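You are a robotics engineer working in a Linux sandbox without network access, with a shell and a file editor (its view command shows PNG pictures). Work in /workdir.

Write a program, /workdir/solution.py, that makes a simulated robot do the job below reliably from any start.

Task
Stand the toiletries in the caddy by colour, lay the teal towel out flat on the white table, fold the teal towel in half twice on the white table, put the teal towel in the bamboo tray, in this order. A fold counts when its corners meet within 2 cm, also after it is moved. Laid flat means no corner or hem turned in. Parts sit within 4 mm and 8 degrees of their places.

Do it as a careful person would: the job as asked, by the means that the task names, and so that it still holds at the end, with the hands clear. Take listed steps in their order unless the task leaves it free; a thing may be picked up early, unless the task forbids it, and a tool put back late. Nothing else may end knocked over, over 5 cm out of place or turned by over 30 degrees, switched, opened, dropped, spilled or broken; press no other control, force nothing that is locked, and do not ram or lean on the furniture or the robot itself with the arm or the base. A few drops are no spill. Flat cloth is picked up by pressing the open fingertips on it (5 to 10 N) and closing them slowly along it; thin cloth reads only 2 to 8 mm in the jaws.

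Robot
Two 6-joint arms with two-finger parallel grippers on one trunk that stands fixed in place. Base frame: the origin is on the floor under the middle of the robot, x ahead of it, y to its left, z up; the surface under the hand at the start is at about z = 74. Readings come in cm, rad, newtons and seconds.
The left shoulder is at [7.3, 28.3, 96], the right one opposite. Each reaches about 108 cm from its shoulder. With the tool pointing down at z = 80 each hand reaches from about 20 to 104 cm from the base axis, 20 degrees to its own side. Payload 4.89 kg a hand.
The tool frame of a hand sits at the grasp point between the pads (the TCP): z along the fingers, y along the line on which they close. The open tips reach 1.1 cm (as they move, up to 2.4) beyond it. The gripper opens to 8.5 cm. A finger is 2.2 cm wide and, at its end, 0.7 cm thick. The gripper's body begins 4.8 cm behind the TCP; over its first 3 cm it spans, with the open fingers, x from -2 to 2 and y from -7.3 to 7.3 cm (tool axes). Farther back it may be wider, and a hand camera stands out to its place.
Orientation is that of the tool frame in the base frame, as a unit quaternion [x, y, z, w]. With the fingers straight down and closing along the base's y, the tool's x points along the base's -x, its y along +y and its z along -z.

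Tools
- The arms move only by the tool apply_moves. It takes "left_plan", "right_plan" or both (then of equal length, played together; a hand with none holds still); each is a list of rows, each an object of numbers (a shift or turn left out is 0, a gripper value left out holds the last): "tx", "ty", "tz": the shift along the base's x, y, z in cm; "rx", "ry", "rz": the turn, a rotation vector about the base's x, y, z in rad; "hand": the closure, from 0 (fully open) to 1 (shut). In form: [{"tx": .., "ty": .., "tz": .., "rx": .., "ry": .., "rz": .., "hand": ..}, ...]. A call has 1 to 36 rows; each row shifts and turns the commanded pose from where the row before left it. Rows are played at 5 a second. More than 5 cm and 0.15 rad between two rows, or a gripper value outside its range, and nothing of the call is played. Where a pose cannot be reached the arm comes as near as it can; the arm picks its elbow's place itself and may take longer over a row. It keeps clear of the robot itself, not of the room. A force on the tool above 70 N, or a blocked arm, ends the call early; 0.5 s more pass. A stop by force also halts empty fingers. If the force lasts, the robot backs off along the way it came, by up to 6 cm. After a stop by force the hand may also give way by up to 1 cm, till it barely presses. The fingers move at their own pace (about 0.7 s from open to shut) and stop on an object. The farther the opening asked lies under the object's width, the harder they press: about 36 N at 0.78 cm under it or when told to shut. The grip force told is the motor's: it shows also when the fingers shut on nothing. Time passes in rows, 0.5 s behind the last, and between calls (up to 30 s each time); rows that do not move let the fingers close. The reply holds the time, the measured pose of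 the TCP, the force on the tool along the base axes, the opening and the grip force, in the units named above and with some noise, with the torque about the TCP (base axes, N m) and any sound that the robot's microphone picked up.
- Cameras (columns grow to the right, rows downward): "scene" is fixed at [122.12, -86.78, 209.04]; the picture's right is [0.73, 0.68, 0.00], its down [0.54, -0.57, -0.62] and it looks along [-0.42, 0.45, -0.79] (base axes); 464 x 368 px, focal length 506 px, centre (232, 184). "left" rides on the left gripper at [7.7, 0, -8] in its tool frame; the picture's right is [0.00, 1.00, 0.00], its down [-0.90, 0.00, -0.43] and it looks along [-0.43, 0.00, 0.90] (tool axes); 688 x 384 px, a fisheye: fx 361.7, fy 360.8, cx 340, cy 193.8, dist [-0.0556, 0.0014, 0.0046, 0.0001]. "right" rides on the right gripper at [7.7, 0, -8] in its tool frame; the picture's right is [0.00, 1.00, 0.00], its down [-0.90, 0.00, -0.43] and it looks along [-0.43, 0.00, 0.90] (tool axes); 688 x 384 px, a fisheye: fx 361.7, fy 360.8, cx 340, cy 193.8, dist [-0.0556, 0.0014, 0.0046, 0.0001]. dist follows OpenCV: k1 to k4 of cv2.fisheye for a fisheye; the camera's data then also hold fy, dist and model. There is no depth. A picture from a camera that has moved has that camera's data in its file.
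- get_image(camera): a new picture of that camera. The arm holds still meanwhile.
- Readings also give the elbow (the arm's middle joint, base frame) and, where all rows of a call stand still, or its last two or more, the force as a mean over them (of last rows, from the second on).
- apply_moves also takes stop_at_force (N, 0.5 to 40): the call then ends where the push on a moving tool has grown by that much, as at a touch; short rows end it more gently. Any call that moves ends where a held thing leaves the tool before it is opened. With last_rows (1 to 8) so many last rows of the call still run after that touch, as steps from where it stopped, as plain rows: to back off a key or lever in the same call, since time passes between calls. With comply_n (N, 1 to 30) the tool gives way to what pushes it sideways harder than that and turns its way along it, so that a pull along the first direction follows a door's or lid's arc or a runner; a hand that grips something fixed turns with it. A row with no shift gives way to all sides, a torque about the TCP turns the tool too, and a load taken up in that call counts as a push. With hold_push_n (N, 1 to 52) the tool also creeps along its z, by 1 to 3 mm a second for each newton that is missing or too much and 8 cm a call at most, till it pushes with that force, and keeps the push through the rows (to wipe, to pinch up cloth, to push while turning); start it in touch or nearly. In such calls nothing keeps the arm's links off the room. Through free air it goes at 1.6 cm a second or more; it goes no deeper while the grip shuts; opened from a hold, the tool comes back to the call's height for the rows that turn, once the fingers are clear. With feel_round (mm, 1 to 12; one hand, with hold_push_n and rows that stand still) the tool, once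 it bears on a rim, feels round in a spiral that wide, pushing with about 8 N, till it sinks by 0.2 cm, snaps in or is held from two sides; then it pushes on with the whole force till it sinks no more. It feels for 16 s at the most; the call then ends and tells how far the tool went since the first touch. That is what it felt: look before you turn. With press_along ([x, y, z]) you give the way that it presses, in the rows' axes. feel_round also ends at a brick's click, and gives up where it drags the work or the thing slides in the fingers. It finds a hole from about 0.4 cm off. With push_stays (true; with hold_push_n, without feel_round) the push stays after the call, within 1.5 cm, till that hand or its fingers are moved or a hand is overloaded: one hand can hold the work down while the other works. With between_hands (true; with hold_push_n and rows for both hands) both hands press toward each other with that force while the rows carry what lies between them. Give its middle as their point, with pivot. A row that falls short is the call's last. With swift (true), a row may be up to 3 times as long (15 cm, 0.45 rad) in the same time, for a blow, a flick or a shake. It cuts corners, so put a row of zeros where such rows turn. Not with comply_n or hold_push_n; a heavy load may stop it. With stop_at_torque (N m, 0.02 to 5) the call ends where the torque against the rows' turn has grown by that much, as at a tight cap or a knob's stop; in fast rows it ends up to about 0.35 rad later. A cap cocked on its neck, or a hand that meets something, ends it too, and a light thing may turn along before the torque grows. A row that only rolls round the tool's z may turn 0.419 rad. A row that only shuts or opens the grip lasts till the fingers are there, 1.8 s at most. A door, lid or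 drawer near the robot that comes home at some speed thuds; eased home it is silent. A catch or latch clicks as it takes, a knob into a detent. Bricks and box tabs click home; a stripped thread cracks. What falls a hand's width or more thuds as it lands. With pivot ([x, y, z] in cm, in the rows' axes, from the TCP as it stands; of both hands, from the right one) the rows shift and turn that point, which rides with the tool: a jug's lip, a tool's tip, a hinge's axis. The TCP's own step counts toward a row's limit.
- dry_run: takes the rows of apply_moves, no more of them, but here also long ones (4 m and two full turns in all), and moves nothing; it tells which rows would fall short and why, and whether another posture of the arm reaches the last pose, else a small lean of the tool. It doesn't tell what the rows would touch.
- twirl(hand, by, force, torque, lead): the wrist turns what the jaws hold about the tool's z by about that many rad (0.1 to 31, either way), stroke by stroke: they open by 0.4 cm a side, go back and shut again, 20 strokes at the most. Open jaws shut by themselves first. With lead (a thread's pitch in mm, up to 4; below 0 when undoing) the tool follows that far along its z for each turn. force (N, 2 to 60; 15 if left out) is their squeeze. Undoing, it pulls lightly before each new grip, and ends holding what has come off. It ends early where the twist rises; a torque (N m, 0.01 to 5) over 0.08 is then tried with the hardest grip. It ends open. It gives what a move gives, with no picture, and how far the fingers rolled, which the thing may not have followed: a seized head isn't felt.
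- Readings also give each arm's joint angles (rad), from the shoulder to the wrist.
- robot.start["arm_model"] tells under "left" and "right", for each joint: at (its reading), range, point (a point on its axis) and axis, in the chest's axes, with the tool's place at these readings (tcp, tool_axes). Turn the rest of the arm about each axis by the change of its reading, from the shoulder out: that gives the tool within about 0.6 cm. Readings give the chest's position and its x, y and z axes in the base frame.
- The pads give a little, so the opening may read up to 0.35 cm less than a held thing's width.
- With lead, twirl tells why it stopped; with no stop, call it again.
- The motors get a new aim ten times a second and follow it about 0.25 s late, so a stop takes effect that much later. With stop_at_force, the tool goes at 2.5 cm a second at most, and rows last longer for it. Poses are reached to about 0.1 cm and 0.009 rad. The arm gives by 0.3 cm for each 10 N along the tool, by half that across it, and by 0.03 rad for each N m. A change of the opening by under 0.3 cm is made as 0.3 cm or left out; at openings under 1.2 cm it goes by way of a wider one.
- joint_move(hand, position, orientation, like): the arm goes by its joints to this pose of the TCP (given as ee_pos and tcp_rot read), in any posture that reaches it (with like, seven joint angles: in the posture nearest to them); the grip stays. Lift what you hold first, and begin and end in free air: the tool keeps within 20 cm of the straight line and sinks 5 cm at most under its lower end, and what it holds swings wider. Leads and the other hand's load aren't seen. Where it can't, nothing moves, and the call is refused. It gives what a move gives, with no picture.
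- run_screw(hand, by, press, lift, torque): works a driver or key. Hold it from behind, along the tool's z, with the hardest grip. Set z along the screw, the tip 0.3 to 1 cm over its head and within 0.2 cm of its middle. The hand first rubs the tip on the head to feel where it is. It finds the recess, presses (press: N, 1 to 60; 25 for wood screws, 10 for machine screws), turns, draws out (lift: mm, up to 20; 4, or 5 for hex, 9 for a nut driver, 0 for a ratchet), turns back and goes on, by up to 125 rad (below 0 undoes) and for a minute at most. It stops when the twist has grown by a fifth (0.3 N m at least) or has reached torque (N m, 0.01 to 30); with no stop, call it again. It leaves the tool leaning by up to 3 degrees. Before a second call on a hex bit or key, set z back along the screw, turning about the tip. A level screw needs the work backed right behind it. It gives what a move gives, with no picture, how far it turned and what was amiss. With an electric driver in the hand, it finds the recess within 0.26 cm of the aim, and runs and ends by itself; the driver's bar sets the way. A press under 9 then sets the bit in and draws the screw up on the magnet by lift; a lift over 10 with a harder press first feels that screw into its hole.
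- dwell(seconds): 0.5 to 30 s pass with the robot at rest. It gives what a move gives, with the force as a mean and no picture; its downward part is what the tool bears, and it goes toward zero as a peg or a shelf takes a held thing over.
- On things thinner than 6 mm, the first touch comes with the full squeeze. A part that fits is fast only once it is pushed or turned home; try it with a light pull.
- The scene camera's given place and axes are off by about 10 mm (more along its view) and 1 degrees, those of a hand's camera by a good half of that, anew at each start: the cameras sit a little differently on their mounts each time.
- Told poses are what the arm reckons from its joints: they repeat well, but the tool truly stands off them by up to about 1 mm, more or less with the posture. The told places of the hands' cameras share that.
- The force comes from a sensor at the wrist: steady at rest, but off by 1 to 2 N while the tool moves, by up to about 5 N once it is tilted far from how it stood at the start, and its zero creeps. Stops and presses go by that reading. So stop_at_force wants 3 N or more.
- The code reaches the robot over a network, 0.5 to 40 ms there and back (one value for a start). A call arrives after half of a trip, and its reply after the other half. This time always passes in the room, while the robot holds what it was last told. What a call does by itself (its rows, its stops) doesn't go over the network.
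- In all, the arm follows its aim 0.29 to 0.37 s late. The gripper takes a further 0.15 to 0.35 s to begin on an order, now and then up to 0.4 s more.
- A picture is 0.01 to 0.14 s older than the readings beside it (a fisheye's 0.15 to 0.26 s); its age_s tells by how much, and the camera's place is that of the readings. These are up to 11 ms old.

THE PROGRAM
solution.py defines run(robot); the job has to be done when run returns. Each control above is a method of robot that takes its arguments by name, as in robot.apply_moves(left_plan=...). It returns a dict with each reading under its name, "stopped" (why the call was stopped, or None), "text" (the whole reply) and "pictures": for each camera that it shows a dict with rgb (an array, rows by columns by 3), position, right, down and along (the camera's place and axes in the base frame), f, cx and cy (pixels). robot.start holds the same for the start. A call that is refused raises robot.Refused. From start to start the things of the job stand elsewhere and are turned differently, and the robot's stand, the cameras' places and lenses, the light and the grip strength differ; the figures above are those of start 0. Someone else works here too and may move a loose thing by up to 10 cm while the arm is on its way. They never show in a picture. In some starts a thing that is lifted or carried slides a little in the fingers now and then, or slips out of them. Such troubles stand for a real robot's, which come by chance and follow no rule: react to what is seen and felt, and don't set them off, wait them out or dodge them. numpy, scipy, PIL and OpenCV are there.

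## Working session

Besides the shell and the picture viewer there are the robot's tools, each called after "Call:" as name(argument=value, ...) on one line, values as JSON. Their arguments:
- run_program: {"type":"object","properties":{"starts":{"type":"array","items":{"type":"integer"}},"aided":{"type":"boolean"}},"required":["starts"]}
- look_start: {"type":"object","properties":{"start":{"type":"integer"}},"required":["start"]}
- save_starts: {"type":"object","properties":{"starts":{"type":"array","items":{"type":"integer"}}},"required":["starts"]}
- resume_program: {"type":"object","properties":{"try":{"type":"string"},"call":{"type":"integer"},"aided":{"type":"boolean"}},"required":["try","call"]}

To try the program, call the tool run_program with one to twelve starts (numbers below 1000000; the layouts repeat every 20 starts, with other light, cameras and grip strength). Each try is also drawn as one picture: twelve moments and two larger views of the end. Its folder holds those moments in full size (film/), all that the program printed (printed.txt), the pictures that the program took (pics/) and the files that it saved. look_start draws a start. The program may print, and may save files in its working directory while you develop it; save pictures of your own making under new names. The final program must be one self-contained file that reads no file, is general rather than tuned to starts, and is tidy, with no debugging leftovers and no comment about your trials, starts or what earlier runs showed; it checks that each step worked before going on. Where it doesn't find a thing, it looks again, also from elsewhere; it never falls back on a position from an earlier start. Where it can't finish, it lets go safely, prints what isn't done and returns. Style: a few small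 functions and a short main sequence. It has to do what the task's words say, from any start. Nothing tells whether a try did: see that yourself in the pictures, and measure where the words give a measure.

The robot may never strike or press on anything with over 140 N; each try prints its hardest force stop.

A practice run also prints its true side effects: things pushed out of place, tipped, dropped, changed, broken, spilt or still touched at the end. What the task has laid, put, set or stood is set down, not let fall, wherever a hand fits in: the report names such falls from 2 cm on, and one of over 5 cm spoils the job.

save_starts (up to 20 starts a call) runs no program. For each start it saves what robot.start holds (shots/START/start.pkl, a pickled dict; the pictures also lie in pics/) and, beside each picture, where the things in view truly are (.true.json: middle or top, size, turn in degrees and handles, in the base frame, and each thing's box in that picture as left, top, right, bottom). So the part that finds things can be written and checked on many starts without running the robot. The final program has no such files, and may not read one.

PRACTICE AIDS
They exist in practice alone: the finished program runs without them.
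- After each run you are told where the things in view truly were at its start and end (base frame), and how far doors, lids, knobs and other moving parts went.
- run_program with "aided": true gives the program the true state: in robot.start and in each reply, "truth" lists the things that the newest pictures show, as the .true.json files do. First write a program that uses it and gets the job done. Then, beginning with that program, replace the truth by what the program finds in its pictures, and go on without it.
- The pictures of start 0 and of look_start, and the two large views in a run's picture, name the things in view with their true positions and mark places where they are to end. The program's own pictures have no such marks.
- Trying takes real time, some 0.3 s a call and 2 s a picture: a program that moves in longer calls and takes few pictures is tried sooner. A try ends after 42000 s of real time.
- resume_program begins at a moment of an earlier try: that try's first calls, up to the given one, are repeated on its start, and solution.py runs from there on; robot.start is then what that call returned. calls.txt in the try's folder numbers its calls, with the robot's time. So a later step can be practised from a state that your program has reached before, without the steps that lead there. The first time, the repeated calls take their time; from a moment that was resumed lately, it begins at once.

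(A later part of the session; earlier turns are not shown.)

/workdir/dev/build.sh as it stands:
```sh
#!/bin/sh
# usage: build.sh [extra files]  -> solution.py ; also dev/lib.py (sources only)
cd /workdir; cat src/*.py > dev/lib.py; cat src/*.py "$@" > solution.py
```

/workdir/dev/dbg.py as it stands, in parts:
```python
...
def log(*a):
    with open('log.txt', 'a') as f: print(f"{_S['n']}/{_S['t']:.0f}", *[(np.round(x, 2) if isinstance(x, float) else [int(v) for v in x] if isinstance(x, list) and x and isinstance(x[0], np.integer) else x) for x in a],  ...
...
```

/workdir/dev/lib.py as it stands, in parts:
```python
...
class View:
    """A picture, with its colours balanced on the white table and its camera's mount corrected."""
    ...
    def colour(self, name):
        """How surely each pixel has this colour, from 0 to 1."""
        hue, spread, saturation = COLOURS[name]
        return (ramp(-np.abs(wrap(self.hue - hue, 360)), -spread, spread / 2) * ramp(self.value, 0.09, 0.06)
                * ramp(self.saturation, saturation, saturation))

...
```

```bash
cd /workdir; grep -n -v "^   dry" runs/042_start83/log.txt | cut -c1-200 | head -150
```

```text
1:28/29 cal right [-0.11 -0.17  0.13] [ 0.42 -0.3   0.  ] [187, 175, 188, 188] [ 0.02 -0.05 -0.37]
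2:50/53 cal left [-0.17  0.46  0.1 ] [ 0.74 -0.12  0.12] [188, 182, 188, 159, 158] [-0.05  0.04 -0.55]
3:58/72    both 0.06 False [ 0.12 -1.26 -0.9 ]
4:58/72    both 0.23 False [ 0.73  0.65 -0.9 ]
5:62/79    both 0.14 False [-0.23  1.49 -0.9 ]
6:62/79    both 0.13 False [ 0.12 -1.26 -0.9 ]
7:66/85    both 0.44 True [-0.11  0.    0.  ]
8:66/85 pink [-0.11  0.    0.  ] gap 1.6 [46.39 34.1  78.2   0.83  0.    0.  ] [30.45 23.17 79.   -0.08  0.    0.  ] 2.2
9:70/90    over 0.56 [-0.1   0.08  0.  ]
10:72/97    grip 4.97 4.8
11:78/107    over 0.72 [-0.09  0.01  0.  ]
12:80/113    grip 2.2 2.2
13:82/115 !! stopped stopped in row 7 (left hand): the held thing left the tool; the commanded pose is now the measured one
14:92/129    both 0.57 True [-0.07  0.01  0.  ]
15:92/129 yellow [-0.07  0.01  0.  ] gap 1.6 [60.13 23.81 78.2   0.    0.    0.  ] [30.85 28.15 79.    0.    0.    0.  ] 2.8
16:96/133    over 0.58 [-0.05  0.02  0.  ]
17:98/141    grip 2.79 2.8
18:102/147    caddy 182 [-0.06  0.05 -0.52]
19:106/151    caddy 177 [-0.04  0.05 -0.5 ]
20:110/161    down -2.76 (array([ 0.02, -0.05,  0.8 ]), 0, '')
21:117/169    caddy 163 [-0.06  0.05 -0.51]
22:117/169    seated [ 0.7  1.   1.   1.   1.   1.   1.   1.   1.  -1.  -1.  -1.  -1.  -1.  -1.  -0.6  0.4  0.9] [ 0.08 -0.07  0.  ] (array([ 0.02, -0.05,  0.8 ]), 0, '')
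23:125/178    both 0.67 True [-0.04 -0.05  0.  ]
24:125/178 purple [-0.04 -0.05  0.  ] gap 1.6 [44.66 41.35 78.2   0.    0.    0.  ] [31.24 33.15 79.    1.05  0.    0.  ] 3.0
25:129/183    over 0.62 [ 0.01 -0.04  0.  ]
26:131/190    grip 2.96 3.0
27:135/195    caddy 89 [-0.04  0.03 -0.62]
28:139/199    caddy 76 [-0.05  0.03 -0.6 ]
29:143/209    down -2.77 (array([0. , 0. , 0.8]), 0, '')
30:150/219    caddy 146 [-0.06  0.02 -0.53]
31:150/219    seated [ 1.   1.   1.   1.   1.   1.   1.   1.   1.  -1.  -0.6  0.4  1.   1.   1.   1.   1.   1. ] [-0.03 -0.06  0.  ] (array([0. , 0. , 0.8]), 0, '')
32:158/227    both 0.66 True [-0.04  0.05  0.  ]
33:158/227 orange [-0.04  0.05  0.  ] gap 1.52 [39.56 21.05 78.2   0.    0.    0.  ] [31.63 38.11 79.    1.05  0.    0.  ] 3.2
34:162/232    over 0.51 [0.03 0.04 0.  ]
35:164/238    grip 3.08 3.2
36:168/243    caddy 79 [-0.06 -0.01 -0.68]
37:172/247    caddy 65 [-0.05  0.02 -0.64]
38:176/258    down -2.83 (array([-0.12,  0.14,  0.8 ]), 0, '')
39:183/267    caddy 112 [-0.09  0.04 -0.56]
40:183/267    seated [ 1.   1.   1.   1.   1.   1.   1.   1.   1.   1.   1.   0.9 -0.  -0.8 -1.  -1.  -0.3  0.8] [0.19 0.09 0.  ] (array([-0.12,  0.14,  0.8 ]), 0, '')
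41:191/275    both 0.66 True [-0.08  0.05  0.  ]
42:191/275 teal [-0.08  0.05  0.  ] gap 1.6 [39.82 31.15 78.2   0.    0.    0.  ] [32.01 43.11 79.    1.05  0.    0.  ] 3.6
43:195/280    over 0.72 [-0.07  0.03  0.  ]
44:197/287    grip 3.45 3.6
45:201/292    caddy 57 [-0.07  0.01 -0.61]
46:205/296    caddy 48 [-0.07  0.01 -0.66]
47:209/306    down -2.86 (array([-0.04,  0.2 ,  0.8 ]), 0, '')
48:216/316    caddy 97 [-0.07  0.01 -0.57]
49:216/316    seated [ 1.   1.   1.   1.   1.   1.   1.   1.   1.  -1.   0.   0.9  1.   1.   1.   1.   1.   1. ] [ 0.34 -0.05  0.  ] (array([-0.04,  0.2 ,  0.8 ]), 0, '')
50:228/329    both 0.23 True [-1.59  1.25  2.2 ] tilt90
51:232/336    both 0.05 True [-1.11 -0.68  2.2 ] tilt90
52:232/336    both -0.13 True [-1.46  1.2   2.2 ] tilt90
53:236/342    both 0.11 True [-1.12 -0.67  2.2 ] tilt90
54:244/351    both 0.1 True [-2.32  0.18  2.2 ] tilt90
55:248/358    both 0.01 True [-2.25  0.36  2.2 ] tilt90
56:252/364    both 0.13 True [-2.24  0.33  2.2 ] tilt90
57:264/377    both 0.1 True [-3.2  -2.35  2.2 ] tilt90
58:268/384    both -0.06 True [-3.   -2.56  2.2 ] tilt90
59:272/390    both -0.04 True [-2.99 -2.55  2.2 ] tilt90
60:284/403 TROUBLE the pink toiletry is not to be seen
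61:288/408    caddy 102 [-0.03  0.04 -0.51]
62:288/408    seated [-1. -1. -1. -1. -1. -1. -1. -1. -1. -1. -1. -1. -1. -1. -1. -1. -1. -1.] [0. 0. 0.] (array([-13.46,  10.78,   0.  ]), 90, 63.0)
63:292/414    caddy 92 [ 0.01  0.04 -0.57]
64:292/414    seated [-1. -1. -1. -1. -1. -1. -1. -1. -1. -1. -1. -1. -1. -1. -1. -1. -1. -1.] [0. 0. 0.] (array([-13.46,  10.78,   0.  ]), 90, 63.0)
65:296/420    caddy 102 [-0.05  0.06 -0.51]
66:296/420    seated [-1. -1. -1. -1. -1. -1. -1. -1. -1. -1. -1. -1. -1. -1. -1. -1. -1. -1.] [0. 0. 0.] (array([-13.46,  10.78,   0.  ]), 90, 63.0)
67:308/434    both 0.21 True [-1.54  1.18  2.2 ] tilt90
68:312/441    both 0.04 True [-1.09 -0.69  2.2 ] tilt90
69:312/441    both -0.16 True [-1.45  1.2   2.2 ] tilt90
70:316/447    both 0.02 True [-1.6   1.21  2.2 ] tilt90
71:316/447    both 0.11 True [-1.11 -0.67  2.2 ] tilt90
72:332/465    both 0.06 True [-1.45  1.21  2.2 ] tilt90
73:332/465    both 0.09 True [-3.19 -2.27  2.2 ] tilt90
74:336/472    both 0.06 True [-1.45  1.21  2.2 ] tilt90
75:340/478    both -0.04 True [-1.22  1.06  2.2 ] tilt90
76:352/491 TROUBLE the pink toiletry is not to be seen
77:356/496    caddy 102 [-0.04  0.03 -0.58]
78:356/496    seated [-1. -1. -1. -1. -1. -1. -1. -1. -1. -1. -1. -1. -1. -1. -1. -1. -1. -1.] [0. 0. 0.] (array([-13.46,  10.78,   0.  ]), 90, 63.0)
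79:360/502    caddy 92 [ 0.01  0.06 -0.58]
80:360/502    seated [-1. -1. -1. -1. -1. -1. -1. -1. -1. -1. -1. -1. -1. -1. -1. -1. -1. -1.] [0. 0. 0.] (array([-13.46,  10.78,   0.  ]), 90, 63.0)
81:364/508    caddy 102 [-0.06  0.06 -0.55]
82:364/508    seated [-1. -1. -1. -1. -1. -1. -1. -1. -1. -1. -1. -1. -1. -1. -1. -1. -1. -1.] [0. 0. 0.] (array([-13.46,  10.78,   0.  ]), 90, 63.0)
83:376/521    both 0.21 True [-1.59  1.23  2.2 ] tilt90
84:380/528    both 0.05 True [-1.1  -0.68  2.2 ] tilt90
85:380/528    both -0.2 True [-1.39  1.    2.2 ] tilt90
86:384/534    both 0.02 True [-1.48  1.17  2.2 ] tilt90
87:384/534    both 0.12 True [-1.12 -0.66  2.2 ] tilt90
88:400/552    both 0.08 True [-1.47  1.21  2.2 ] tilt90
89:400/552    both 0.08 True [-3.2  -2.33  2.2 ] tilt90
90:404/559    both 0.08 True [-1.46  1.21  2.2 ] tilt90
91:408/565    both -0.03 True [-1.22  1.07  2.2 ] tilt90
92:420/578 TROUBLE the pink toiletry is not to be seen
93:424/583    caddy 99 [-0.04  0.02 -0.59]
94:424/583    seated [-1. -1. -1. -1. -1. -1. -1. -1. -1. -1. -1. -1. -1. -1. -1. -1. -1. -1.] [0. 0. 0.] (array([-13.46,  10.78,   0.  ]), 90, 63.0)
95:428/589    caddy 93 [ 0.01  0.04 -0.63]
96:428/589    seated [-1. -1. -1. -1. -1. -1. -1. -1. -1. -1. -1. -1. -1. -1. -1. -1. -1. -1.] [0. 0. 0.] (array([-13.46,  10.78,   0.  ]), 90, 63.0)
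97:432/595    caddy 100 [-0.05  0.03 -0.53]
98:432/595    seated [-1. -1. -1. -1. -1. -1. -1. -1. -1. -1. -1. -1. -1. -1. -1. -1. -1. -1.] [0. 0. 0.] (array([-13.46,  10.78,   0.  ]), 90, 63.0)
99:432/595 TROUBLE the pink toiletry would not go into the caddy
100:432/595 PAR 7 {'firm': 3}
101:439/602    cloth 2 322 0.74
102:443/606    cloth 3 324 0.87
103:443/606 SEEN 0 0.3 None
104:443/606    holds [(-0.6, [[24.0, -22.0]]), (-0.7, [[48.0, -8.0]]), (-1.1, [[28.0, -9.0]]), (-1.1, [[30.0, -3.0]])]
105:443/606    plan [[25.9, -20.6]] {'right': [[25.9, -20.6, 86.9, 0.6, 0.0, 0.0], [77.5, 8.5, 122.8, 0.5, -0.6, 0.0], [33.0, -17.2, 74.9, 0.5, 0.0, 0.0]]} 3.8
106:447/610    drift [([-0.2, -0.2], 4)]
107:450/621    pinch [('right', np.float64(74.3), 0.48)]
108:465/654    cloth 2 423 0.79
109:465/654 SEEN 1 0.4 None
110:465/654    holds [(6.7, [[72.0, 7.0], [46.0, -1.0]]), (2.8, [[31.0, -17.0], [72.0, 7.0]]), (0.4, [[72.0, 7.0]]), (-0.2, [[69.0, -5.0]])]
111:465/654    plan [[70.2, 6.3], [47.0, -2.3]] {'left': [[70.2, 6.3, 86.9, 0.4, 0.0, 0.0], [77.5, 5.9, 114.4, 1.6, 0.6, 0.0], [29.5, 5.9, 74.9, 1.6, 0.0, 0.0]], 'right': [[47.0, -2.3, 86.9, 0.4, 0.0,
112:471/659    drift [([-0.0, -0.0], 2), ([-0.0, -0.0], 4)]
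113:476/684    pinch [('left', np.float64(74.4), 0.48), ('right', np.float64(74.6), 0.36)]
114:478/688 !! stopped stopped in row 14 (right hand): the held thing left the tool; the commanded pose is now the measured one
115:492/714    cloth 2 462 0.89
116:492/714 SEEN 2 0.43 None
117:492/714    holds [(3.3, [[67.0, 12.0], [30.0, 9.0]]), (0.2, [[72.0, 4.0]]), (0.0, [[64.0, -4.0]]), (-0.0, [[67.0, 12.0]])]
118:492/714    plan [[66.5, 10.3], [29.8, 6.9]] {'left': [[66.5, 10.3, 86.9, 0.1, 0.0, 0.0], [70.9, -24.0, 100.9, 0.0, -0.6, 0.0], [70.9, 10.5, 74.9, 0.0, 0.0, 0.0]], 'right': [[29.8, 6.9, 86.9, 0.1, 
119:498/722    drift [([-0.0, 0.2], 2), ([-0.0, -0.0], 5)]
120:503/741    pinch [('left', np.float64(74.6), 0.81), ('right', np.float64(74.6), 0.44)]
121:506/752    stretch 36.87 41.87 1.8
122:512/765    dry right hand would fall short: row 1 (row 1: the arm would meet the other arm; short by 0.4 cm and 0.0 rad; another posture of the arm reaches the last pose)
123:513/765    dry right hand would fall short: row 1 (row 1: the arm would meet the other arm; short by 0.4 cm and 0.0 rad; another posture of the arm reaches the last pose)
124:514/765    dry right hand would fall short: row 1 (row 1: the arm would meet the other arm; short by 0.4 cm and 0.0 rad; another posture of the arm reaches the last pose)
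125:515/765    dry right hand would fall short: row 1 (row 1: the arm would meet the other arm; short by 0.4 cm and 0.0 rad; another posture of the arm reaches the last pose)
126:516/765    dry right hand would fall short: row 1 (row 1: the arm would meet the other arm; short by 0.4 cm and 0.0 rad; another posture of the arm reaches the last pose)
127:517/765    dry right hand would fall short: row 1 (row 1: the arm would meet the other arm; short by 0.4 cm and 0.0 rad; another posture of the arm reaches the last pose)
128:518/765    dry right hand would fall short: row 1 (row 1: the arm would meet the other arm; short by 0.4 cm and 0.0 rad; another posture of the arm reaches the last pose)
129:519/765    dry right hand would fall short: row 1 (row 1: the arm would meet the other arm; short by 0.4 cm and 0.0 rad; another posture of the arm reaches the last pose)
130:520/765    dry right hand would fall short: row 1 (row 1: the arm would meet the other arm; short by 0.4 cm and 0.0 rad; another posture of the arm reaches the last pose)
131:521/765    dry right hand would fall short: row 1 (row 1: the arm would meet the other arm; short by 0.4 cm and 0.0 rad; another posture of the arm reaches the last pose)
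132:522/765    dry right hand would fall short: row 1 (row 1: the arm would meet the other arm; short by 0.4 cm and 0.0 rad; another posture of the arm reaches the last pose)
133:523/765    dry right hand would fall short: row 1 (row 1: the arm would meet the other arm; short by 0.4 cm and 0.0 rad; another posture of the arm reaches the last pose)
134:524/765    dry right hand would fall short: row 1 (row 1: the arm would meet the other arm; short by 0.4 cm and 0.0 rad; another posture of the arm reaches the last pose)
135:525/765    dry right hand would fall short: row 1 (row 1: the arm would meet the other arm; short by 0.4 cm and 0.0 rad; another posture of the arm reaches the last pose)
136:526/765    dry right hand would fall short: row 1 (row 1: the arm would meet the other arm; short by 0.4 cm and 0.0 rad; another posture of the arm reaches the last pose)
137:527/765    dry right hand would fall short: row 1 (row 1: the arm would meet the other arm; short by 0.4 cm and 0.0 rad; another posture of the arm reaches the last pose)
138:528/765    dry right hand would fall short: row 1 (row 1: the arm would meet the other arm; short by 0.4 cm and 0.0 rad; another posture of the arm reaches the last pose)
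139:529/765    dry right hand would fall short: row 1 (row 1: the arm would meet the other arm; short by 0.4 cm and 0.0 rad; another posture of the arm reaches the last pose)
140:530/765    dry right hand would fall short: row 1 (row 1: the arm would meet the other arm; short by 0.4 cm and 0.0 rad; another posture of the arm reaches the last pose)
141:531/765    dry right hand would fall short: row 1 (row 1: the arm would meet the other arm; short by 0.4 cm and 0.0 rad; another posture of the arm reaches the last pose)
142:532/765    dry right hand would fall short: row 1 (row 1: the arm would meet the other arm; short by 0.4 cm and 0.0 rad; another posture of the arm reaches the last pose)
143:533/765    dry right hand would fall short: row 1 (row 1: the arm would meet the other arm; short by 0.4 cm and 0.0 rad; another posture of the arm reaches the last pose)
144:534/765    dry right hand would fall short: row 1 (row 1: the arm would meet the other arm; short by 0.4 cm and 0.0 rad; another posture of the arm reaches the last pose)
145:541/773    cloth 2 689 0.86
146:541/773 SEEN 3 0.63 None
147:541/773    holds [(8.8, [[39.0, -10.0], [77.0, 4.0]]), (-0.4, [[39.0, -10.0]]), (-0.8, [[77.0, 4.0]]), (-0.9, [[29.0, 10.0]])]
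148:541/773    plan [[40.1, -8.1], [75.8, 4.4]] {'right': [[40.1, -8.1, 86.9, 0.3, 0.0, 0.0], [26.7, 11.1, 100.9, 0.3, 0.0, 0.0], [35.7, -22.2, 74.9, 0.3, 0.0, 0.0]], 'left': [[75.8, 4.4, 86.9, 0.3, 0
149:547/780    drift [([-0.2, -0.0], 11), ([-0.0, 0.2], 4)]
150:552/798    pinch [('right', np.float64(74.3), 0.48), ('left', np.float64(74.4), 0.44)]
```

```bash
cd /workdir; ls runs/042_start83/pics | head -120 | tr '\n' ' '; echo; sed -n '76,92p;214,240p' runs/042_start83/calls.txt | cut -c1-200; cat runs/042_start83/printed.txt | head -20; ls runs/042_start83
```

```text
000_left.json 000_left.png 000_right.json 000_right.png 000_scene.json 000_scene.png 003_left.json 003_left.png 005_right.json 005_right.png 009_left.json 009_left.png 011_right.json 011_right.png 018_right.json 018_right.png 022_right.json 022_right.png 027_right.json 027_right.png 032_right.json 032_right.png 039_left.json 039_left.png 044_left.json 044_left.png 048_left.json 048_left.png 053_left.json 053_left.png 057_left.json 057_left.png 063_left.json 063_left.png 067_left.json 067_left.png 073_left.json 073_left.png 078_left.json 078_left.png 083_left.json 083_left.png 093_left.json 093_left.png 1004_left.json 1004_left.png 1008_right.json 1008_right.png 1015_right.json 1015_right.png 1018_right.json 1018_right.png 1026_left.json 1026_left.png 1028_right.json 1028_right.png 1034_left.json 1034_left.png 1038_right.json 1038_right.png 1042_right.json 1042_right.png 1049_right.json 1049_right.png 1053_right.json 1053_right.png 1056_right.json 1056_right.png 105_left.json 105_left.png 1063_left.json 1063_left.png 1065_right.json 1065_right.png 1069_right.json 1069_right.png 1076_right.json 1076_right.png 1081_left.json 1081_left.png 1083_right.json 1083_right.png 1087_right.json 1087_right.png 1091_right.json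 1091_right.png 1107_left.json 1107_left.png 1109_right.json 1109_right.png 110_left.json 110_left.png 1113_right.json 1113_right.png 1130_left.json 1130_left.png 1132_right.json 1132_right.png 1136_left.json 1136_left.png 1140_left.json 1140_left.png 1144_left.json 1144_left.png 1148_left.json 1148_left.png 114_left.json 114_left.png 1152_left.json 1152_left.png 1156_left.json 1156_left.png 1160_left.json 1160_left.png 1164_right.json 1164_right.png 1181_left.json 1181_left.png 1183_right.json 1183_right.png 
76 105.5 s apply_moves
77 106.6 s dwell
78 106.6 s get_image
79 110.9 s apply_moves
80 113.2 s apply_moves
81 113.2 s dry_run
82 115.0 s apply_moves
83 117.6 s apply_moves
84 119.6 s apply_moves
85 120.8 s dry_run
86 123.3 s apply_moves
87 124.5 s dwell
88 124.5 s get_image
89 124.7 s dry_run
90 127.7 s apply_moves
91 128.9 s dwell
92 128.9 s get_image
214 314.7 s apply_moves
215 315.9 s dwell
216 315.9 s get_image
217 316.1 s dry_run
218 318.5 s apply_moves
219 319.6 s dwell
220 319.7 s get_image
221 320.1 s dry_run
222 323.1 s apply_moves
223 324.3 s dwell
224 324.3 s get_image
225 324.8 s dry_run
226 327.8 s apply_moves
227 328.9 s dwell
228 328.9 s get_image
229 329.4 s dry_run
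230 334.9 s apply_moves
231 336.0 s dwell
232 336.0 s get_image
233 336.6 s dry_run
234 340.8 s apply_moves
235 342.0 s dwell
236 342.0 s get_image
237 342.6 s dry_run
238 345.6 s apply_moves
239 346.7 s dwell
240 346.7 s get_image
Not done: check, as the pink toiletry would not go into the caddy.
calls.txt
film
film.png
log.txt
pics
printed.txt
rec.jsonl
solution.py
v_19_1c937.pkz
v_19_1c943.pkz
v_19_1down.pkz
v_19_1pinched.pkz
v_19_2c972.pkz
v_19_2down.pkz
v_19_2pinched.pkz
v_19_3c1013.pkz
v_19_3down.pkz
v_19_3pinched.pkz
v_19_3runin.pkz
v_31_1c1287.pkz
v_31_1c1293.pkz
v_31_1down.pkz
v_31_1pinched.pkz
v_31_2c1322.pkz
v_31_2down.pkz
v_31_2pinched.pkz
v_31_3c1362.pkz
v_31_3down.pkz
v_31_3pinched.pkz
v_31_3runin.pkz
v_7_1c604.pkz
v_7_1c610.pkz
v_7_1down.pkz
v_7_1pinched.pkz
v_7_2c639.pkz
v_7_2down.pkz
v_7_2pinched.pkz
v_7_3c679.pkz
v_7_3down.pkz
v_7_3pinched.pkz
v_7_3runin.pkz
```

```bash
cd /workdir; grep -n -v "   dry" runs/042_start87/log.txt | cut -c1-200 | awk '/PAR/{exit} {print}' | grep -v "caddy [0-9]" | head -120
```

```text
1:28/27 cal right [-0.23 -0.16 -0.35] [-0.12 -0.13  0.41] [179, 177, 188, 188] [-0.06  0.06  0.56]
2:50/54 cal left [ 0.1  -0.24 -1.85] [ 0.    0.02 -0.03] [188, 143, 179, 155, 158] [0.01 0.07 0.49]
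3:58/72    both 0.44 True [0.06 0.03 0.  ]
4:58/72 pink [0.06 0.03 0.  ] gap 1.6 [67.16 38.83 78.2  -0.5  -0.2   0.  ] [31.    8.27 79.    0.2  -0.2   0.  ] 2.2
5:62/77    over 0.49 [ 0.05 -0.08  0.  ]
6:64/85    grip 4.92 4.8
7:70/94    over 0.78 [0.16 0.   0.  ]
8:72/101    grip 2.2 2.2
11:84/124    down -2.71 (array([-0.12,  0.01,  0.8 ]), 0, 0.0)
13:91/132    seated [1. 1. 1. 1. 1. 1. 1. 1. 1. 1. 1. 1. 1. 1. 1. 1. 1. 1.] [-0.21 -0.01  0.  ] (array([-0.12,  0.01,  0.8 ]), 0, 0.0)
14:99/142    both 0.59 True [0.05 0.05 0.  ]
15:99/142 yellow [0.05 0.05 0.  ] gap 1.6 [45.15 48.35 78.2  -1.31  0.2   0.  ] [30.   13.16 79.   -1.31  0.2   0.  ] 2.8
16:103/145    over 0.4 [0.06 0.02 0.  ]
17:105/152    grip 2.8 2.8
18:107/156 !! stopped stopped in row 15 (left hand): the held thing left the tool; the commanded pose is now the measured one
19:117/172    both 0.62 True [0.08 0.04 0.  ]
20:117/172 purple [0.08 0.04 0.  ] gap 1.6 [54.18 32.64 78.2   0.    0.    0.  ] [29.   18.06 79.    0.    0.    0.  ] 3.0
21:121/176    over 0.64 [0.15 0.05 0.  ]
22:123/183    grip 3.0 3.0
23:125/187 !! stopped stopped in row 18 (left hand): the held thing left the tool; the commanded pose is now the measured one
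24:135/200    both 0.7 True [0.04 0.02 0.  ]
25:135/200 orange [0.04 0.02 0.  ] gap 1.6 [60.94 14.62 78.2   0.    0.    0.  ] [28.01 22.96 79.    0.    0.    0.  ] 3.2
26:139/204    over 0.68 [0.13 0.03 0.  ]
27:141/211    grip 3.05 3.2
30:153/232    down -2.75 (array([-0.1 ,  0.06,  0.8 ]), 0, '')
32:160/240    seated [1. 1. 1. 1. 1. 1. 1. 1. 1. 1. 1. 1. 1. 1. 1. 1. 1. 1.] [0.11 0.08 0.  ] (array([-0.1 ,  0.06,  0.8 ]), 0, '')
33:168/249    both 0.66 True [0.08 0.1  0.  ]
34:168/249 teal [0.08 0.1  0.  ] gap 1.6 [42.78 16.1  78.2  -1.31  0.2   0.  ] [26.99 27.85 79.   -1.31  0.2   0.  ] 3.6
35:172/253    over 0.6 [0.03 0.05 0.  ]
36:174/259    grip 3.45 3.6
39:186/279    down -2.73 (array([0.02, 0.18, 0.8 ]), 0, '')
41:193/289    seated [-1.  -1.  -0.1  0.9  1.   1.   1.   1.   1.  -0.9  0.2  0.9  0.8 -1.  -1.  -1.  -1.  -1. ] [0.34 0.01 0.  ] (array([0.02, 0.18, 0.8 ]), 0, '')
42:201/297    both 0.54 False [ 2.05 -1.36 -0.  ] tilt90
43:201/297 yellow lies [ 1.87 -1.23 -0.  ] tilt90 gap 1.6 [36.92 39.25 75.14 -0.64  0.8   0.  ] [60.   15.   77.4   0.5  -0.77  0.  ]
44:205/303    over 0.67 [ 1.54 -0.98 -0.  ] tilt90
45:207/310    grip 2.75 2.8
46:224/334    both 0.77 False [ 0.07 -0.01  0.  ] tilt90
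47:224/334 purple lies [ 0.07 -0.01  0.  ] tilt90 gap 1.6 [39.16 29.62 74.9  -0.07  0.3   0.  ] [55.  30.  74.9 -0.5  0.3  0. ]
48:228/343    over 0.63 [0.19 0.01 0.  ] tilt90
49:230/350    grip 2.95 3.0
50:243/372    both -0.01 True [ 0.71 -1.08  0.  ] tilt180
51:243/372    both -0.03 True [0.88 0.79 0.  ] tilt180
52:247/380    both 0.08 True [-0.87  1.13  0.  ] tilt180
53:247/380    both 0.13 True [ 0.71 -1.08  0.  ] tilt180
54:251/385    both 0.07 True [ 1.31 -0.21  0.  ] tilt180
55:251/385    both 0.04 True [-0.86  1.12  0.  ] tilt180
56:259/393    both -0.04 True [-0.51 -1.13  0.  ] tilt180
57:259/393    both 0.31 True [ 1.09 -0.55  0.  ] tilt180
58:263/400    both 0.1 True [-0.53 -1.15  0.  ] tilt180
59:267/406    both 0.0 True [ 0.45 -1.12  0.  ] tilt180
60:267/406    both -0.13 True [-0.65 -1.31  0.  ] tilt180
61:279/418    both 0.11 True [-0.13 -1.15  0.  ] tilt180
62:279/418    both 0.28 True [ 0.72 -1.04  0.  ] tilt180
63:283/425    both 0.13 True [0.07 1.36 0.  ] tilt180
64:283/425    both 0.13 True [-0.12 -1.13  0.  ] tilt180
65:287/431    both 0.06 True [ 0.85 -0.98  0.  ] tilt180
66:287/431    both 0.04 True [0.05 1.41 0.  ] tilt180
67:299/443    both 0.08 True [-0.12 -1.3   0.  ] tilt180
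68:299/443    both 0.36 True [0.76 1.08 0.  ] tilt180
69:303/450    both 0.14 True [0.11 1.34 0.  ] tilt180
70:303/450    both 0.12 True [-0.11 -1.3   0.  ] tilt180
71:307/456    both 0.04 True [ 0.9  -1.03  0.  ] tilt180
72:307/456    both 0.06 True [0.07 1.41 0.  ] tilt180
73:315/466    both 0.35 True [2.39 2.69 0.  ] tilt180
74:319/473    both 0.06 True [-0.32  1.07  0.  ] tilt180
75:319/473    both -0.13 True [2.37 2.67 0.  ] tilt180
76:323/478    both 0.05 True [ 0.92 -0.97  0.  ] tilt180
77:323/478    both 0.07 True [-0.32  1.04  0.  ] tilt180
78:327/483 TROUBLE the yellow toiletry is not to be seen
80:331/487    seated [-1. -1. -1. -1. -1. -1. -1. -1. -1. -1. -1. -1. -1. -1. -1. -1. -1. -1.] [0. 0. 0.] (array([ 4.38, 29.7 ,  0.  ]), 180, '')
82:335/495    seated [-1. -1. -1. -1. -1. -1. -1. -1. -1. -1. -1. -1. -1. -1. -1. -1. -1. -1.] [0. 0. 0.] (array([ 4.38, 29.7 ,  0.  ]), 180, '')
84:339/502    seated [-1. -1. -1. -1. -1. -1. -1. -1. -1. -1. -1. -1. -1. -1. -1. -1. -1. -1.] [0. 0. 0.] (array([ 4.38, 29.7 ,  0.  ]), 180, '')
85:347/510    both 0.52 False [ 2.19 -1.12  0.  ] tilt90
86:347/510 purple lies [0.06 0.08 0.  ] tilt90 gap 1.6 [54.94 30.09 75.14  2.63  0.8   0.  ] [70.   25.   77.4   2.   -0.77  0.  ]
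87:351/521    over 0.68 [0.08 0.06 0.  ] tilt90
88:353/528    grip 2.95 3.0
89:366/552    both 0.69 True [0.06 0.04 0.  ]
90:366/552 purple [0.06 0.04 0.  ] gap 1.6 [70.06 24.94 78.2  -1.05  0.    0.  ] [28.97 18.04 79.   -1.05  0.    0.  ] 3.0
91:370/555    over 0.71 [ 0.08 -0.01  0.  ]
92:372/561    grip 2.95 3.0
95:384/583    down -2.81 (array([0.02, 0.1 , 0.8 ]), 0, '')
97:391/593    seated [1.  1.  1.  1.  1.  1.  1.  1.  1.  0.5 1.  1.  1.  1.  1.  1.  1.  1. ] [0.19 0.05 0.  ] (array([0.02, 0.1 , 0.8 ]), 0, '')
98:399/602    both -0.01 True [ 0.69 -1.08  0.  ] tilt180
99:399/602    both -0.0 True [0.91 0.75 0.  ] tilt180
100:403/608    both 0.08 True [-0.84  1.13  0.  ] tilt180
101:403/608    both 0.09 True [ 0.69 -1.07  0.  ] tilt180
102:407/614    both 0.06 True [ 1.29 -0.23  0.  ] tilt180
103:407/614    both 0.03 True [-0.84  1.12  0.  ] tilt180
104:415/622    both -0.04 True [-0.52 -1.1   0.  ] tilt180
105:415/622    both 0.32 True [ 1.07 -0.56  0.  ] tilt180
106:419/629    both 0.12 True [0.81 1.1  0.  ] tilt180
107:419/629    both 0.09 True [-0.55 -1.16  0.  ] tilt180
108:423/635    both 0.02 True [ 0.23 -1.24  0.  ] tilt180
109:423/635    both 0.05 True [0.86 1.09 0.  ] tilt180
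110:435/647    both 0.13 True [-0.14 -1.17  0.  ] tilt180
111:435/647    both 0.28 True [ 0.73 -1.04  0.  ] tilt180
112:439/654    both 0.13 True [0.1  1.34 0.  ] tilt180
113:439/654    both 0.12 True [-0.13 -1.15  0.  ] tilt180
114:443/660    both 0.04 True [ 0.86 -0.99  0.  ] tilt180
115:443/660    both 0.04 True [0.08 1.38 0.  ] tilt180
116:455/672    both 0.09 True [-0.13 -1.26  0.  ] tilt180
117:455/672    both 0.35 True [0.74 1.06 0.  ] tilt180
118:459/679    both 0.14 True [0.14 1.33 0.  ] tilt180
119:459/679    both 0.1 True [-0.13 -1.27  0.  ] tilt180
120:463/684    both 0.05 True [ 0.86 -1.01  0.  ] tilt180
121:463/684    both 0.07 True [0.08 1.41 0.  ] tilt180
122:471/695    both 0.05 True [-0.28 -1.41  0.  ] tilt180
123:471/695    both 0.33 True [2.27 2.52 0.  ] tilt180
124:475/702    both 0.13 True [0.12 1.34 0.  ] tilt180
125:475/702    both 0.11 True [-0.29 -1.44  0.  ] tilt180
126:479/707    both 0.05 True [ 0.81 -0.99  0.  ] tilt180
127:479/707    both 0.05 True [0.09 1.41 0.  ] tilt180
128:483/712 TROUBLE the yellow toiletry is not to be seen
130:487/716    seated [-1. -1. -1. -1. -1. -1. -1. -1. -1. -1. -1. -1. -1. -1. -1. -1. -1. -1.] [0. 0. 0.] (array([ 4.38, 29.7 ,  0.  ]), 180, '')
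132:491/724    seated [-1. -1. -1. -1. -1. -1. -1. -1. -1. -1. -1. -1. -1. -1. -1. -1. -1. -1.] [0. 0. 0.] (array([ 4.38, 29.7 ,  0.  ]), 180, '')
134:495/731    seated [-1. -1. -1. -1. -1. -1. -1. -1. -1. -1. -1. -1. -1. -1. -1. -1. -1. -1.] [0. 0. 0.] (array([ 4.38, 29.7 ,  0.  ]), 180, '')
135:503/739    both 0.0 True [ 0.68 -1.05  0.  ] tilt180
136:503/739    both -0.04 True [0.91 0.78 0.  ] tilt180
137:507/746    both 0.09 True [-0.83  1.09  0.  ] tilt180
138:507/746    both 0.09 True [ 0.68 -1.04  0.  ] tilt180
```

```bash
cd /workdir; cat dev/vw.py; ls dev; cat runs/042_start83/pics/083_left.json; head -c 600 runs/042_start83/rec.jsonl
```

```text
import sys,gzip,pickle,glob,numpy as np,cv2
sys.path.insert(0,'/workdir/dev')
import lib
run=sys.argv[1]; out=[]
for a in sys.argv[2:]:
    if a.isdigit(): run=a; continue
    p=glob.glob(f'/workdir/runs/{run}_start*/v_{a}.pkz')[0]; d=pickle.load(gzip.open(p)); v=lib.View(d['pic'],d['mount'])
    im=np.ascontiguousarray(d['pic']['rgb'][...,::-1])
    for k,c in enumerate(v.project(d['C'])): cv2.circle(im,tuple(int(x) for x in c),3,[(0,0,255),(0,200,255),(0,255,0),(255,0,255)][k],1)
    cv2.putText(im,a,(50,20),0,.6,(0,0,255),2); out.append(im)
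while len(out)%2: out.append(out[0]*0)
cv2.imwrite('/workdir/dev/m.png',np.vstack([np.hstack(out[i:i+2]) for i in range(0,len(out),2)]))
an5.py
an6.py
an7.py
an8.py
an9.py
base0.py
br.sh
build.sh
caddies.py
cal.pkl
cam.py
core_tmp.py
cv.py
data.py
dbg.py
fold8.py
fold9.py
h_fold_hang.py
head.py
kin.py
lib.py
m.png
m1.png
main_items.py
main_r1.py
main_r2.py
main_r3.py
main_r4.py
main_r5.py
main_x1.py
main_x2.py
main_x3.py
main_x4.py
main_x5.py
main_x6.py
main_x7.py
main_x8.py
main_x9.py
mkres.py
mkres2.py
mont.py
near.py
o1.txt
o2.txt
pv.py
q.py
res.py
sc0.png
sc1.png
sc2.png
sc3.png
src_011
src_013
src_015
src_031
src_033
src_039
t_10.py
t_11.py
t_12.py
t_13.py
t_14.py
t_15.py
t_16.py
t_17.py
t_18.py
t_19.py
t_20.py
t_21.py
t_22.py
t_23.py
t_24.py
t_25.py
t_5.py
t_6.py
t_7.py
t_8.py
t_9.py
t_c.py
t_c2.py
t_cal.py
t_collect.py
t_d.py
t_e.py
t_e2.py
t_f.py
t_i.py
t_l.py
t_m.py
t_o.py
t_p.py
t_r.py
t_s.py
t_w.py
tc.py
tc2.py
tops.py
track.py
vw.py
x0.py
{"position": [43.3, 37.01, 99.4], "right": [0.6741, 0.7386, 0.0011], "down": [0.7305, -0.667, 0.1468], "along": [0.1091, -0.0981, -0.9892], "f": 361.7, "cx": 340.0, "cy": 193.8, "fy": 360.8, "dist": [-0.0556, 0.0014, 0.0046, 0.0001], "model": "fisheye", "age_s": 0.224}{"id": 7, "call": 571, "tag": "0done", "R": [[0.0, 0.0, 0.3], [7.3, -26.1, 0.3], [46.9, -15.3, 0.3], [39.9, 10.9, 0.5]], "C": [[27.8, 0.0, 74.3], [35.1, -26.1, 74.3], [74.7, -15.3, 74.3], [67.7, 10.9, 74.5]], "u": 0.0, "open": 1.0, "top": 75.0, "par": {"firm": 3}, "box": [[35.00301308294942, -26.052362744675857], [74.63893534268433, -15.37197137825241], [67.62574492905838, 10.836045397515434], [27.75644574713934, 0.013599317721447207]], "tries": 4}
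{"id": 7, "call": 571, "tag": "1before", "R": [[0.0, 0.0, 0.3], [-27.1, -0.14, 0.3], [-0.03, -41.36, 0.5], [-27.15, -41.19, 0.3]], "C": [[27.8, 0.0
```

```bash
cd /workdir; cat > dev/pic.py <<'EOF'
import sys,glob,json,re,numpy as np,cv2
sys.path.insert(0,'/workdir/dev')
def pics(d):
    """call number -> picture path"""
    calls=[int(l.split()[0]) for l in open(d+'/calls.txt') if 'get_image' in l]
    ps=sorted([p for p in glob.glob(d+'/pics/*.png') if not p.split('/')[-1].startswith('000')],key=lambda p:int(p.split('/')[-1].split('_')[0]))
    assert len(ps)<=len(calls)+0,(len(ps),len(calls))
    return dict(zip(calls,ps))
def load(p):
    j=json.load(open(p[:-4]+'.json')); j['rgb']=cv2.imread(p)[...,::-1].copy()
    for k in('position','right','down','along'): j[k]=np.array(j[k])
    return j
def mounts(d):
    m={}
    for l in open(d+'/log.txt'):
        if ' cal ' in l:
            a=re.findall(r'\[([^\]]*)\]',l); m[l.split()[2]]=np.r_[np.array(a[0].split(),float),np.radians(np.array(a[1].split(),float))]
    return m
if __name__=='__main__':
    d='/workdir/runs/'+sys.argv[1]; P=pics(d); out=[]
    for a in sys.argv[2:]:
        k=min(P,key=lambda c:abs(c-int(a))); im=cv2.imread(P[k]); cv2.putText(im,str(k)+P[k].split('_')[-1][:1],(50,20),0,.6,(0,0,255),2); out.append(im)
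    while len(out)%2: out.append(out[0]*0)
    cv2.imwrite('/workdir/dev/m.png',np.vstack([np.hstack(out[i:i+2]) for i in range(0,len(out),2)]))
EOF
python dev/pic.py 042_start83 54 58 62 220 224 228 232 236
```

```text
(no output)
```

View /workdir/dev/m.png

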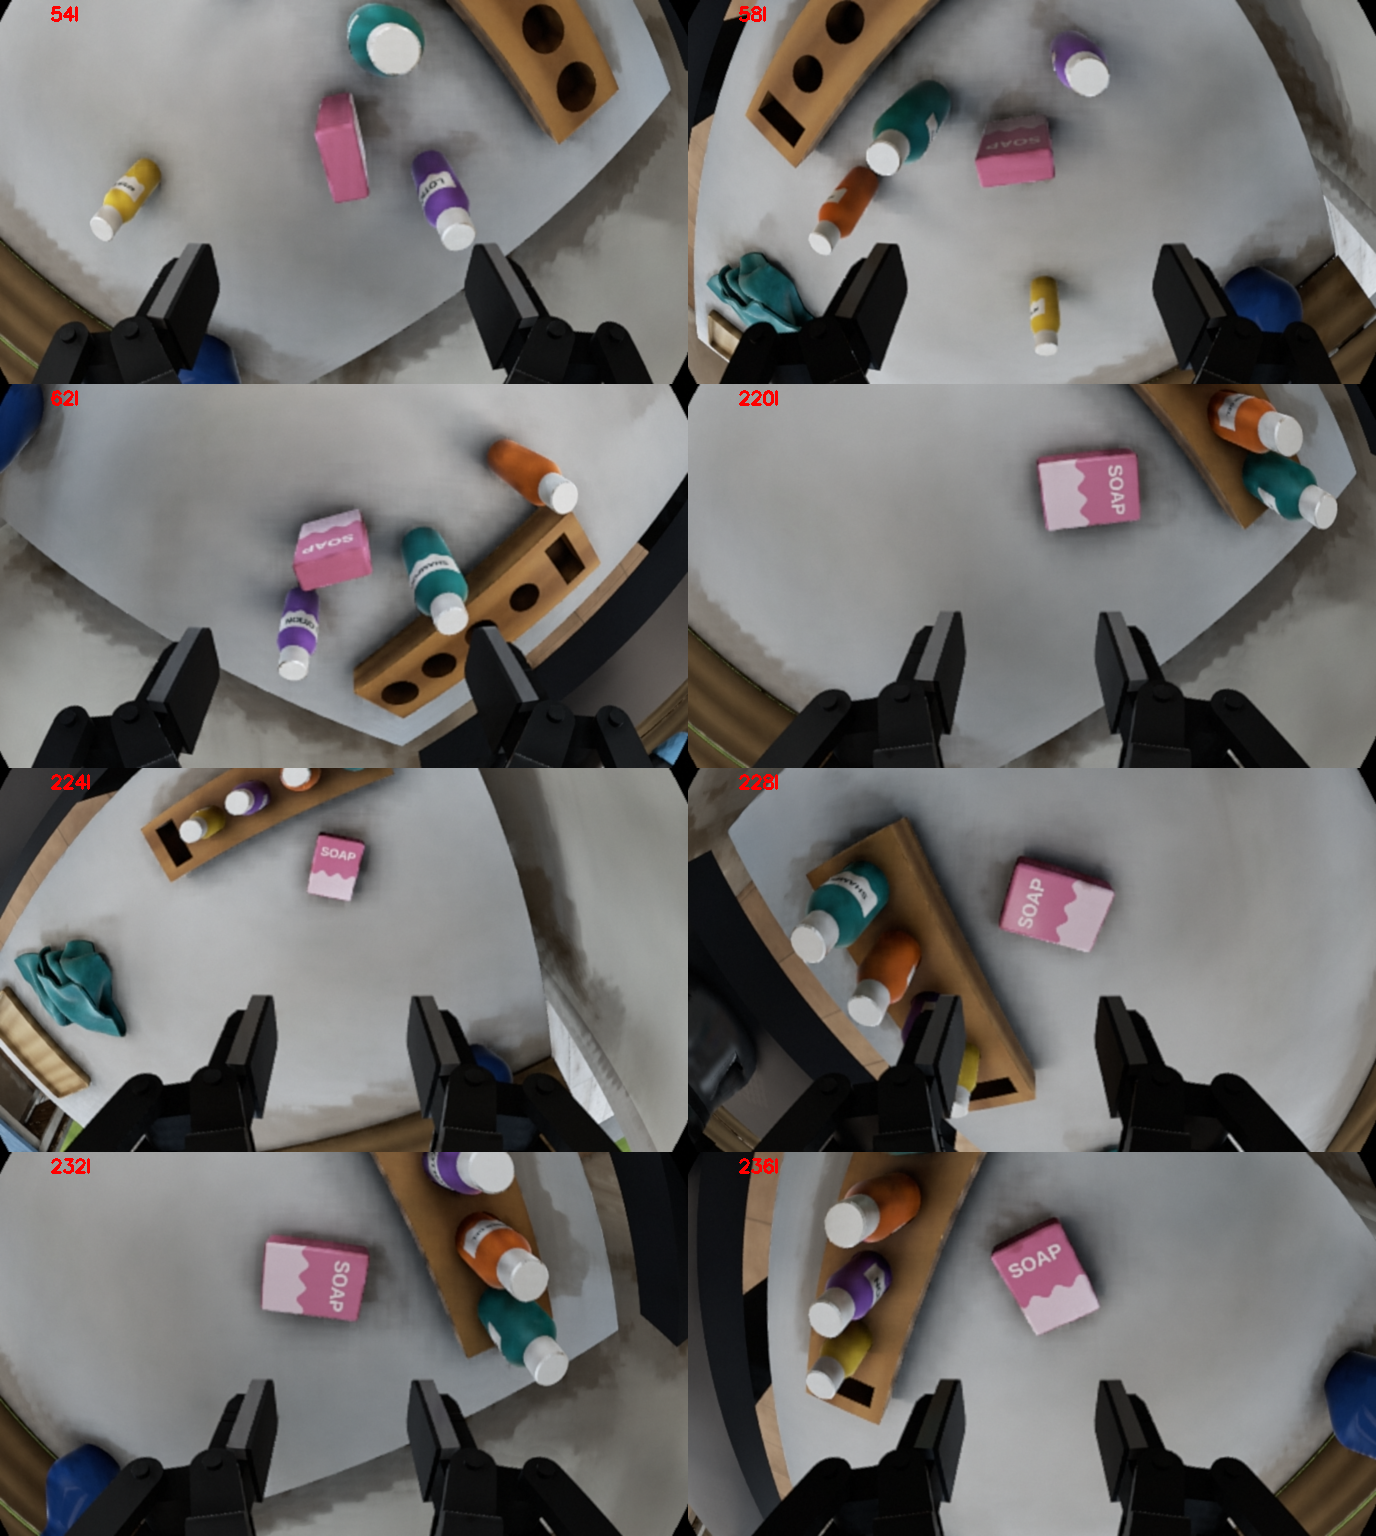

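```bash
cd /workdir; sh dev/build.sh; cat > dev/t_26.py <<'EOF'
import sys; sys.path.insert(0,'/workdir/dev')
from pic import *
import lib; from lib import *
lib.log=lambda *a:None
np.set_printoptions(precision=2,suppress=True,linewidth=200)
d='/workdir/runs/042_start83'; P=pics(d); M=mounts(d); out=[]
for c,px in ((220,(1062-688,495-384)),(228,(1088-688,915-768)),(232,(285,1275-1152)),(236,(1062-688,1305-1152))):
    v=View(load(P[c]),M['left'])
    x,y=px; print(c,v.hue[y,x],v.saturation[y,x],v.value[y,x],v.rgb[y,x], 'table',v.rgb[y-0,x-60], v.hue[y,x-60],v.saturation[y,x-60])
    m=v.colour('pink'); print(np.median(v.hue[m>.9]),np.median(v.saturation[m>.9]))
    out.append(np.uint8(m*255))
cv2.imwrite('/workdir/dev/m.png',np.vstack([np.hstack(out[:2]),np.hstack(out[2:])]))
EOF
python dev/t_26.py; grep -l "tilt90" runs/*/log.txt | while read f; do echo $f $(grep -c "pink lies" $f) $(grep " lies " $f | grep -vc pink); done
```

```text
220 325.2813 0.086096466 1.2493672 [1.25 1.14 1.2 ] table [0.93 0.94 0.94] 225.04012 0.0024970223
333.96606 0.41929036
228 329.0441 0.09645839 1.2075597 [1.21 1.09 1.15] table [1.34 1.23 1.26] 343.32648 0.08777001
335.98938 0.41170204
232 317.547 0.08708206 1.2569752 [1.26 1.15 1.22] table [0.97 0.97 0.97] 263.90326 0.007875632
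333.42676 0.421174
236 326.99936 0.08963815 1.2243607 [1.22 1.11 1.17] table [0.9  0.9  0.91] 276.7501 0.008335316
335.15833 0.45501283
runs/007_start2/log.txt 0 5
runs/011_start18/log.txt 0 9
runs/011_start8/log.txt 0 1
runs/011_start9/log.txt 0 1
runs/012_start1/log.txt 0 1
runs/013_start18/log.txt 0 3
runs/014_start21/log.txt 0 2
runs/014_start27/log.txt 0 1
runs/031_start60/log.txt 0 3
runs/041_start72/log.txt 0 1
runs/041_start75/log.txt 0 2
runs/042_start83/log.txt 0 0
runs/042_start87/log.txt 0 3
```

```bash
cd /workdir; python dev/pic.py 042_start87 197 201 205 239 243 247; cp dev/m.png dev/m1.png
```

```text
(no output)
```

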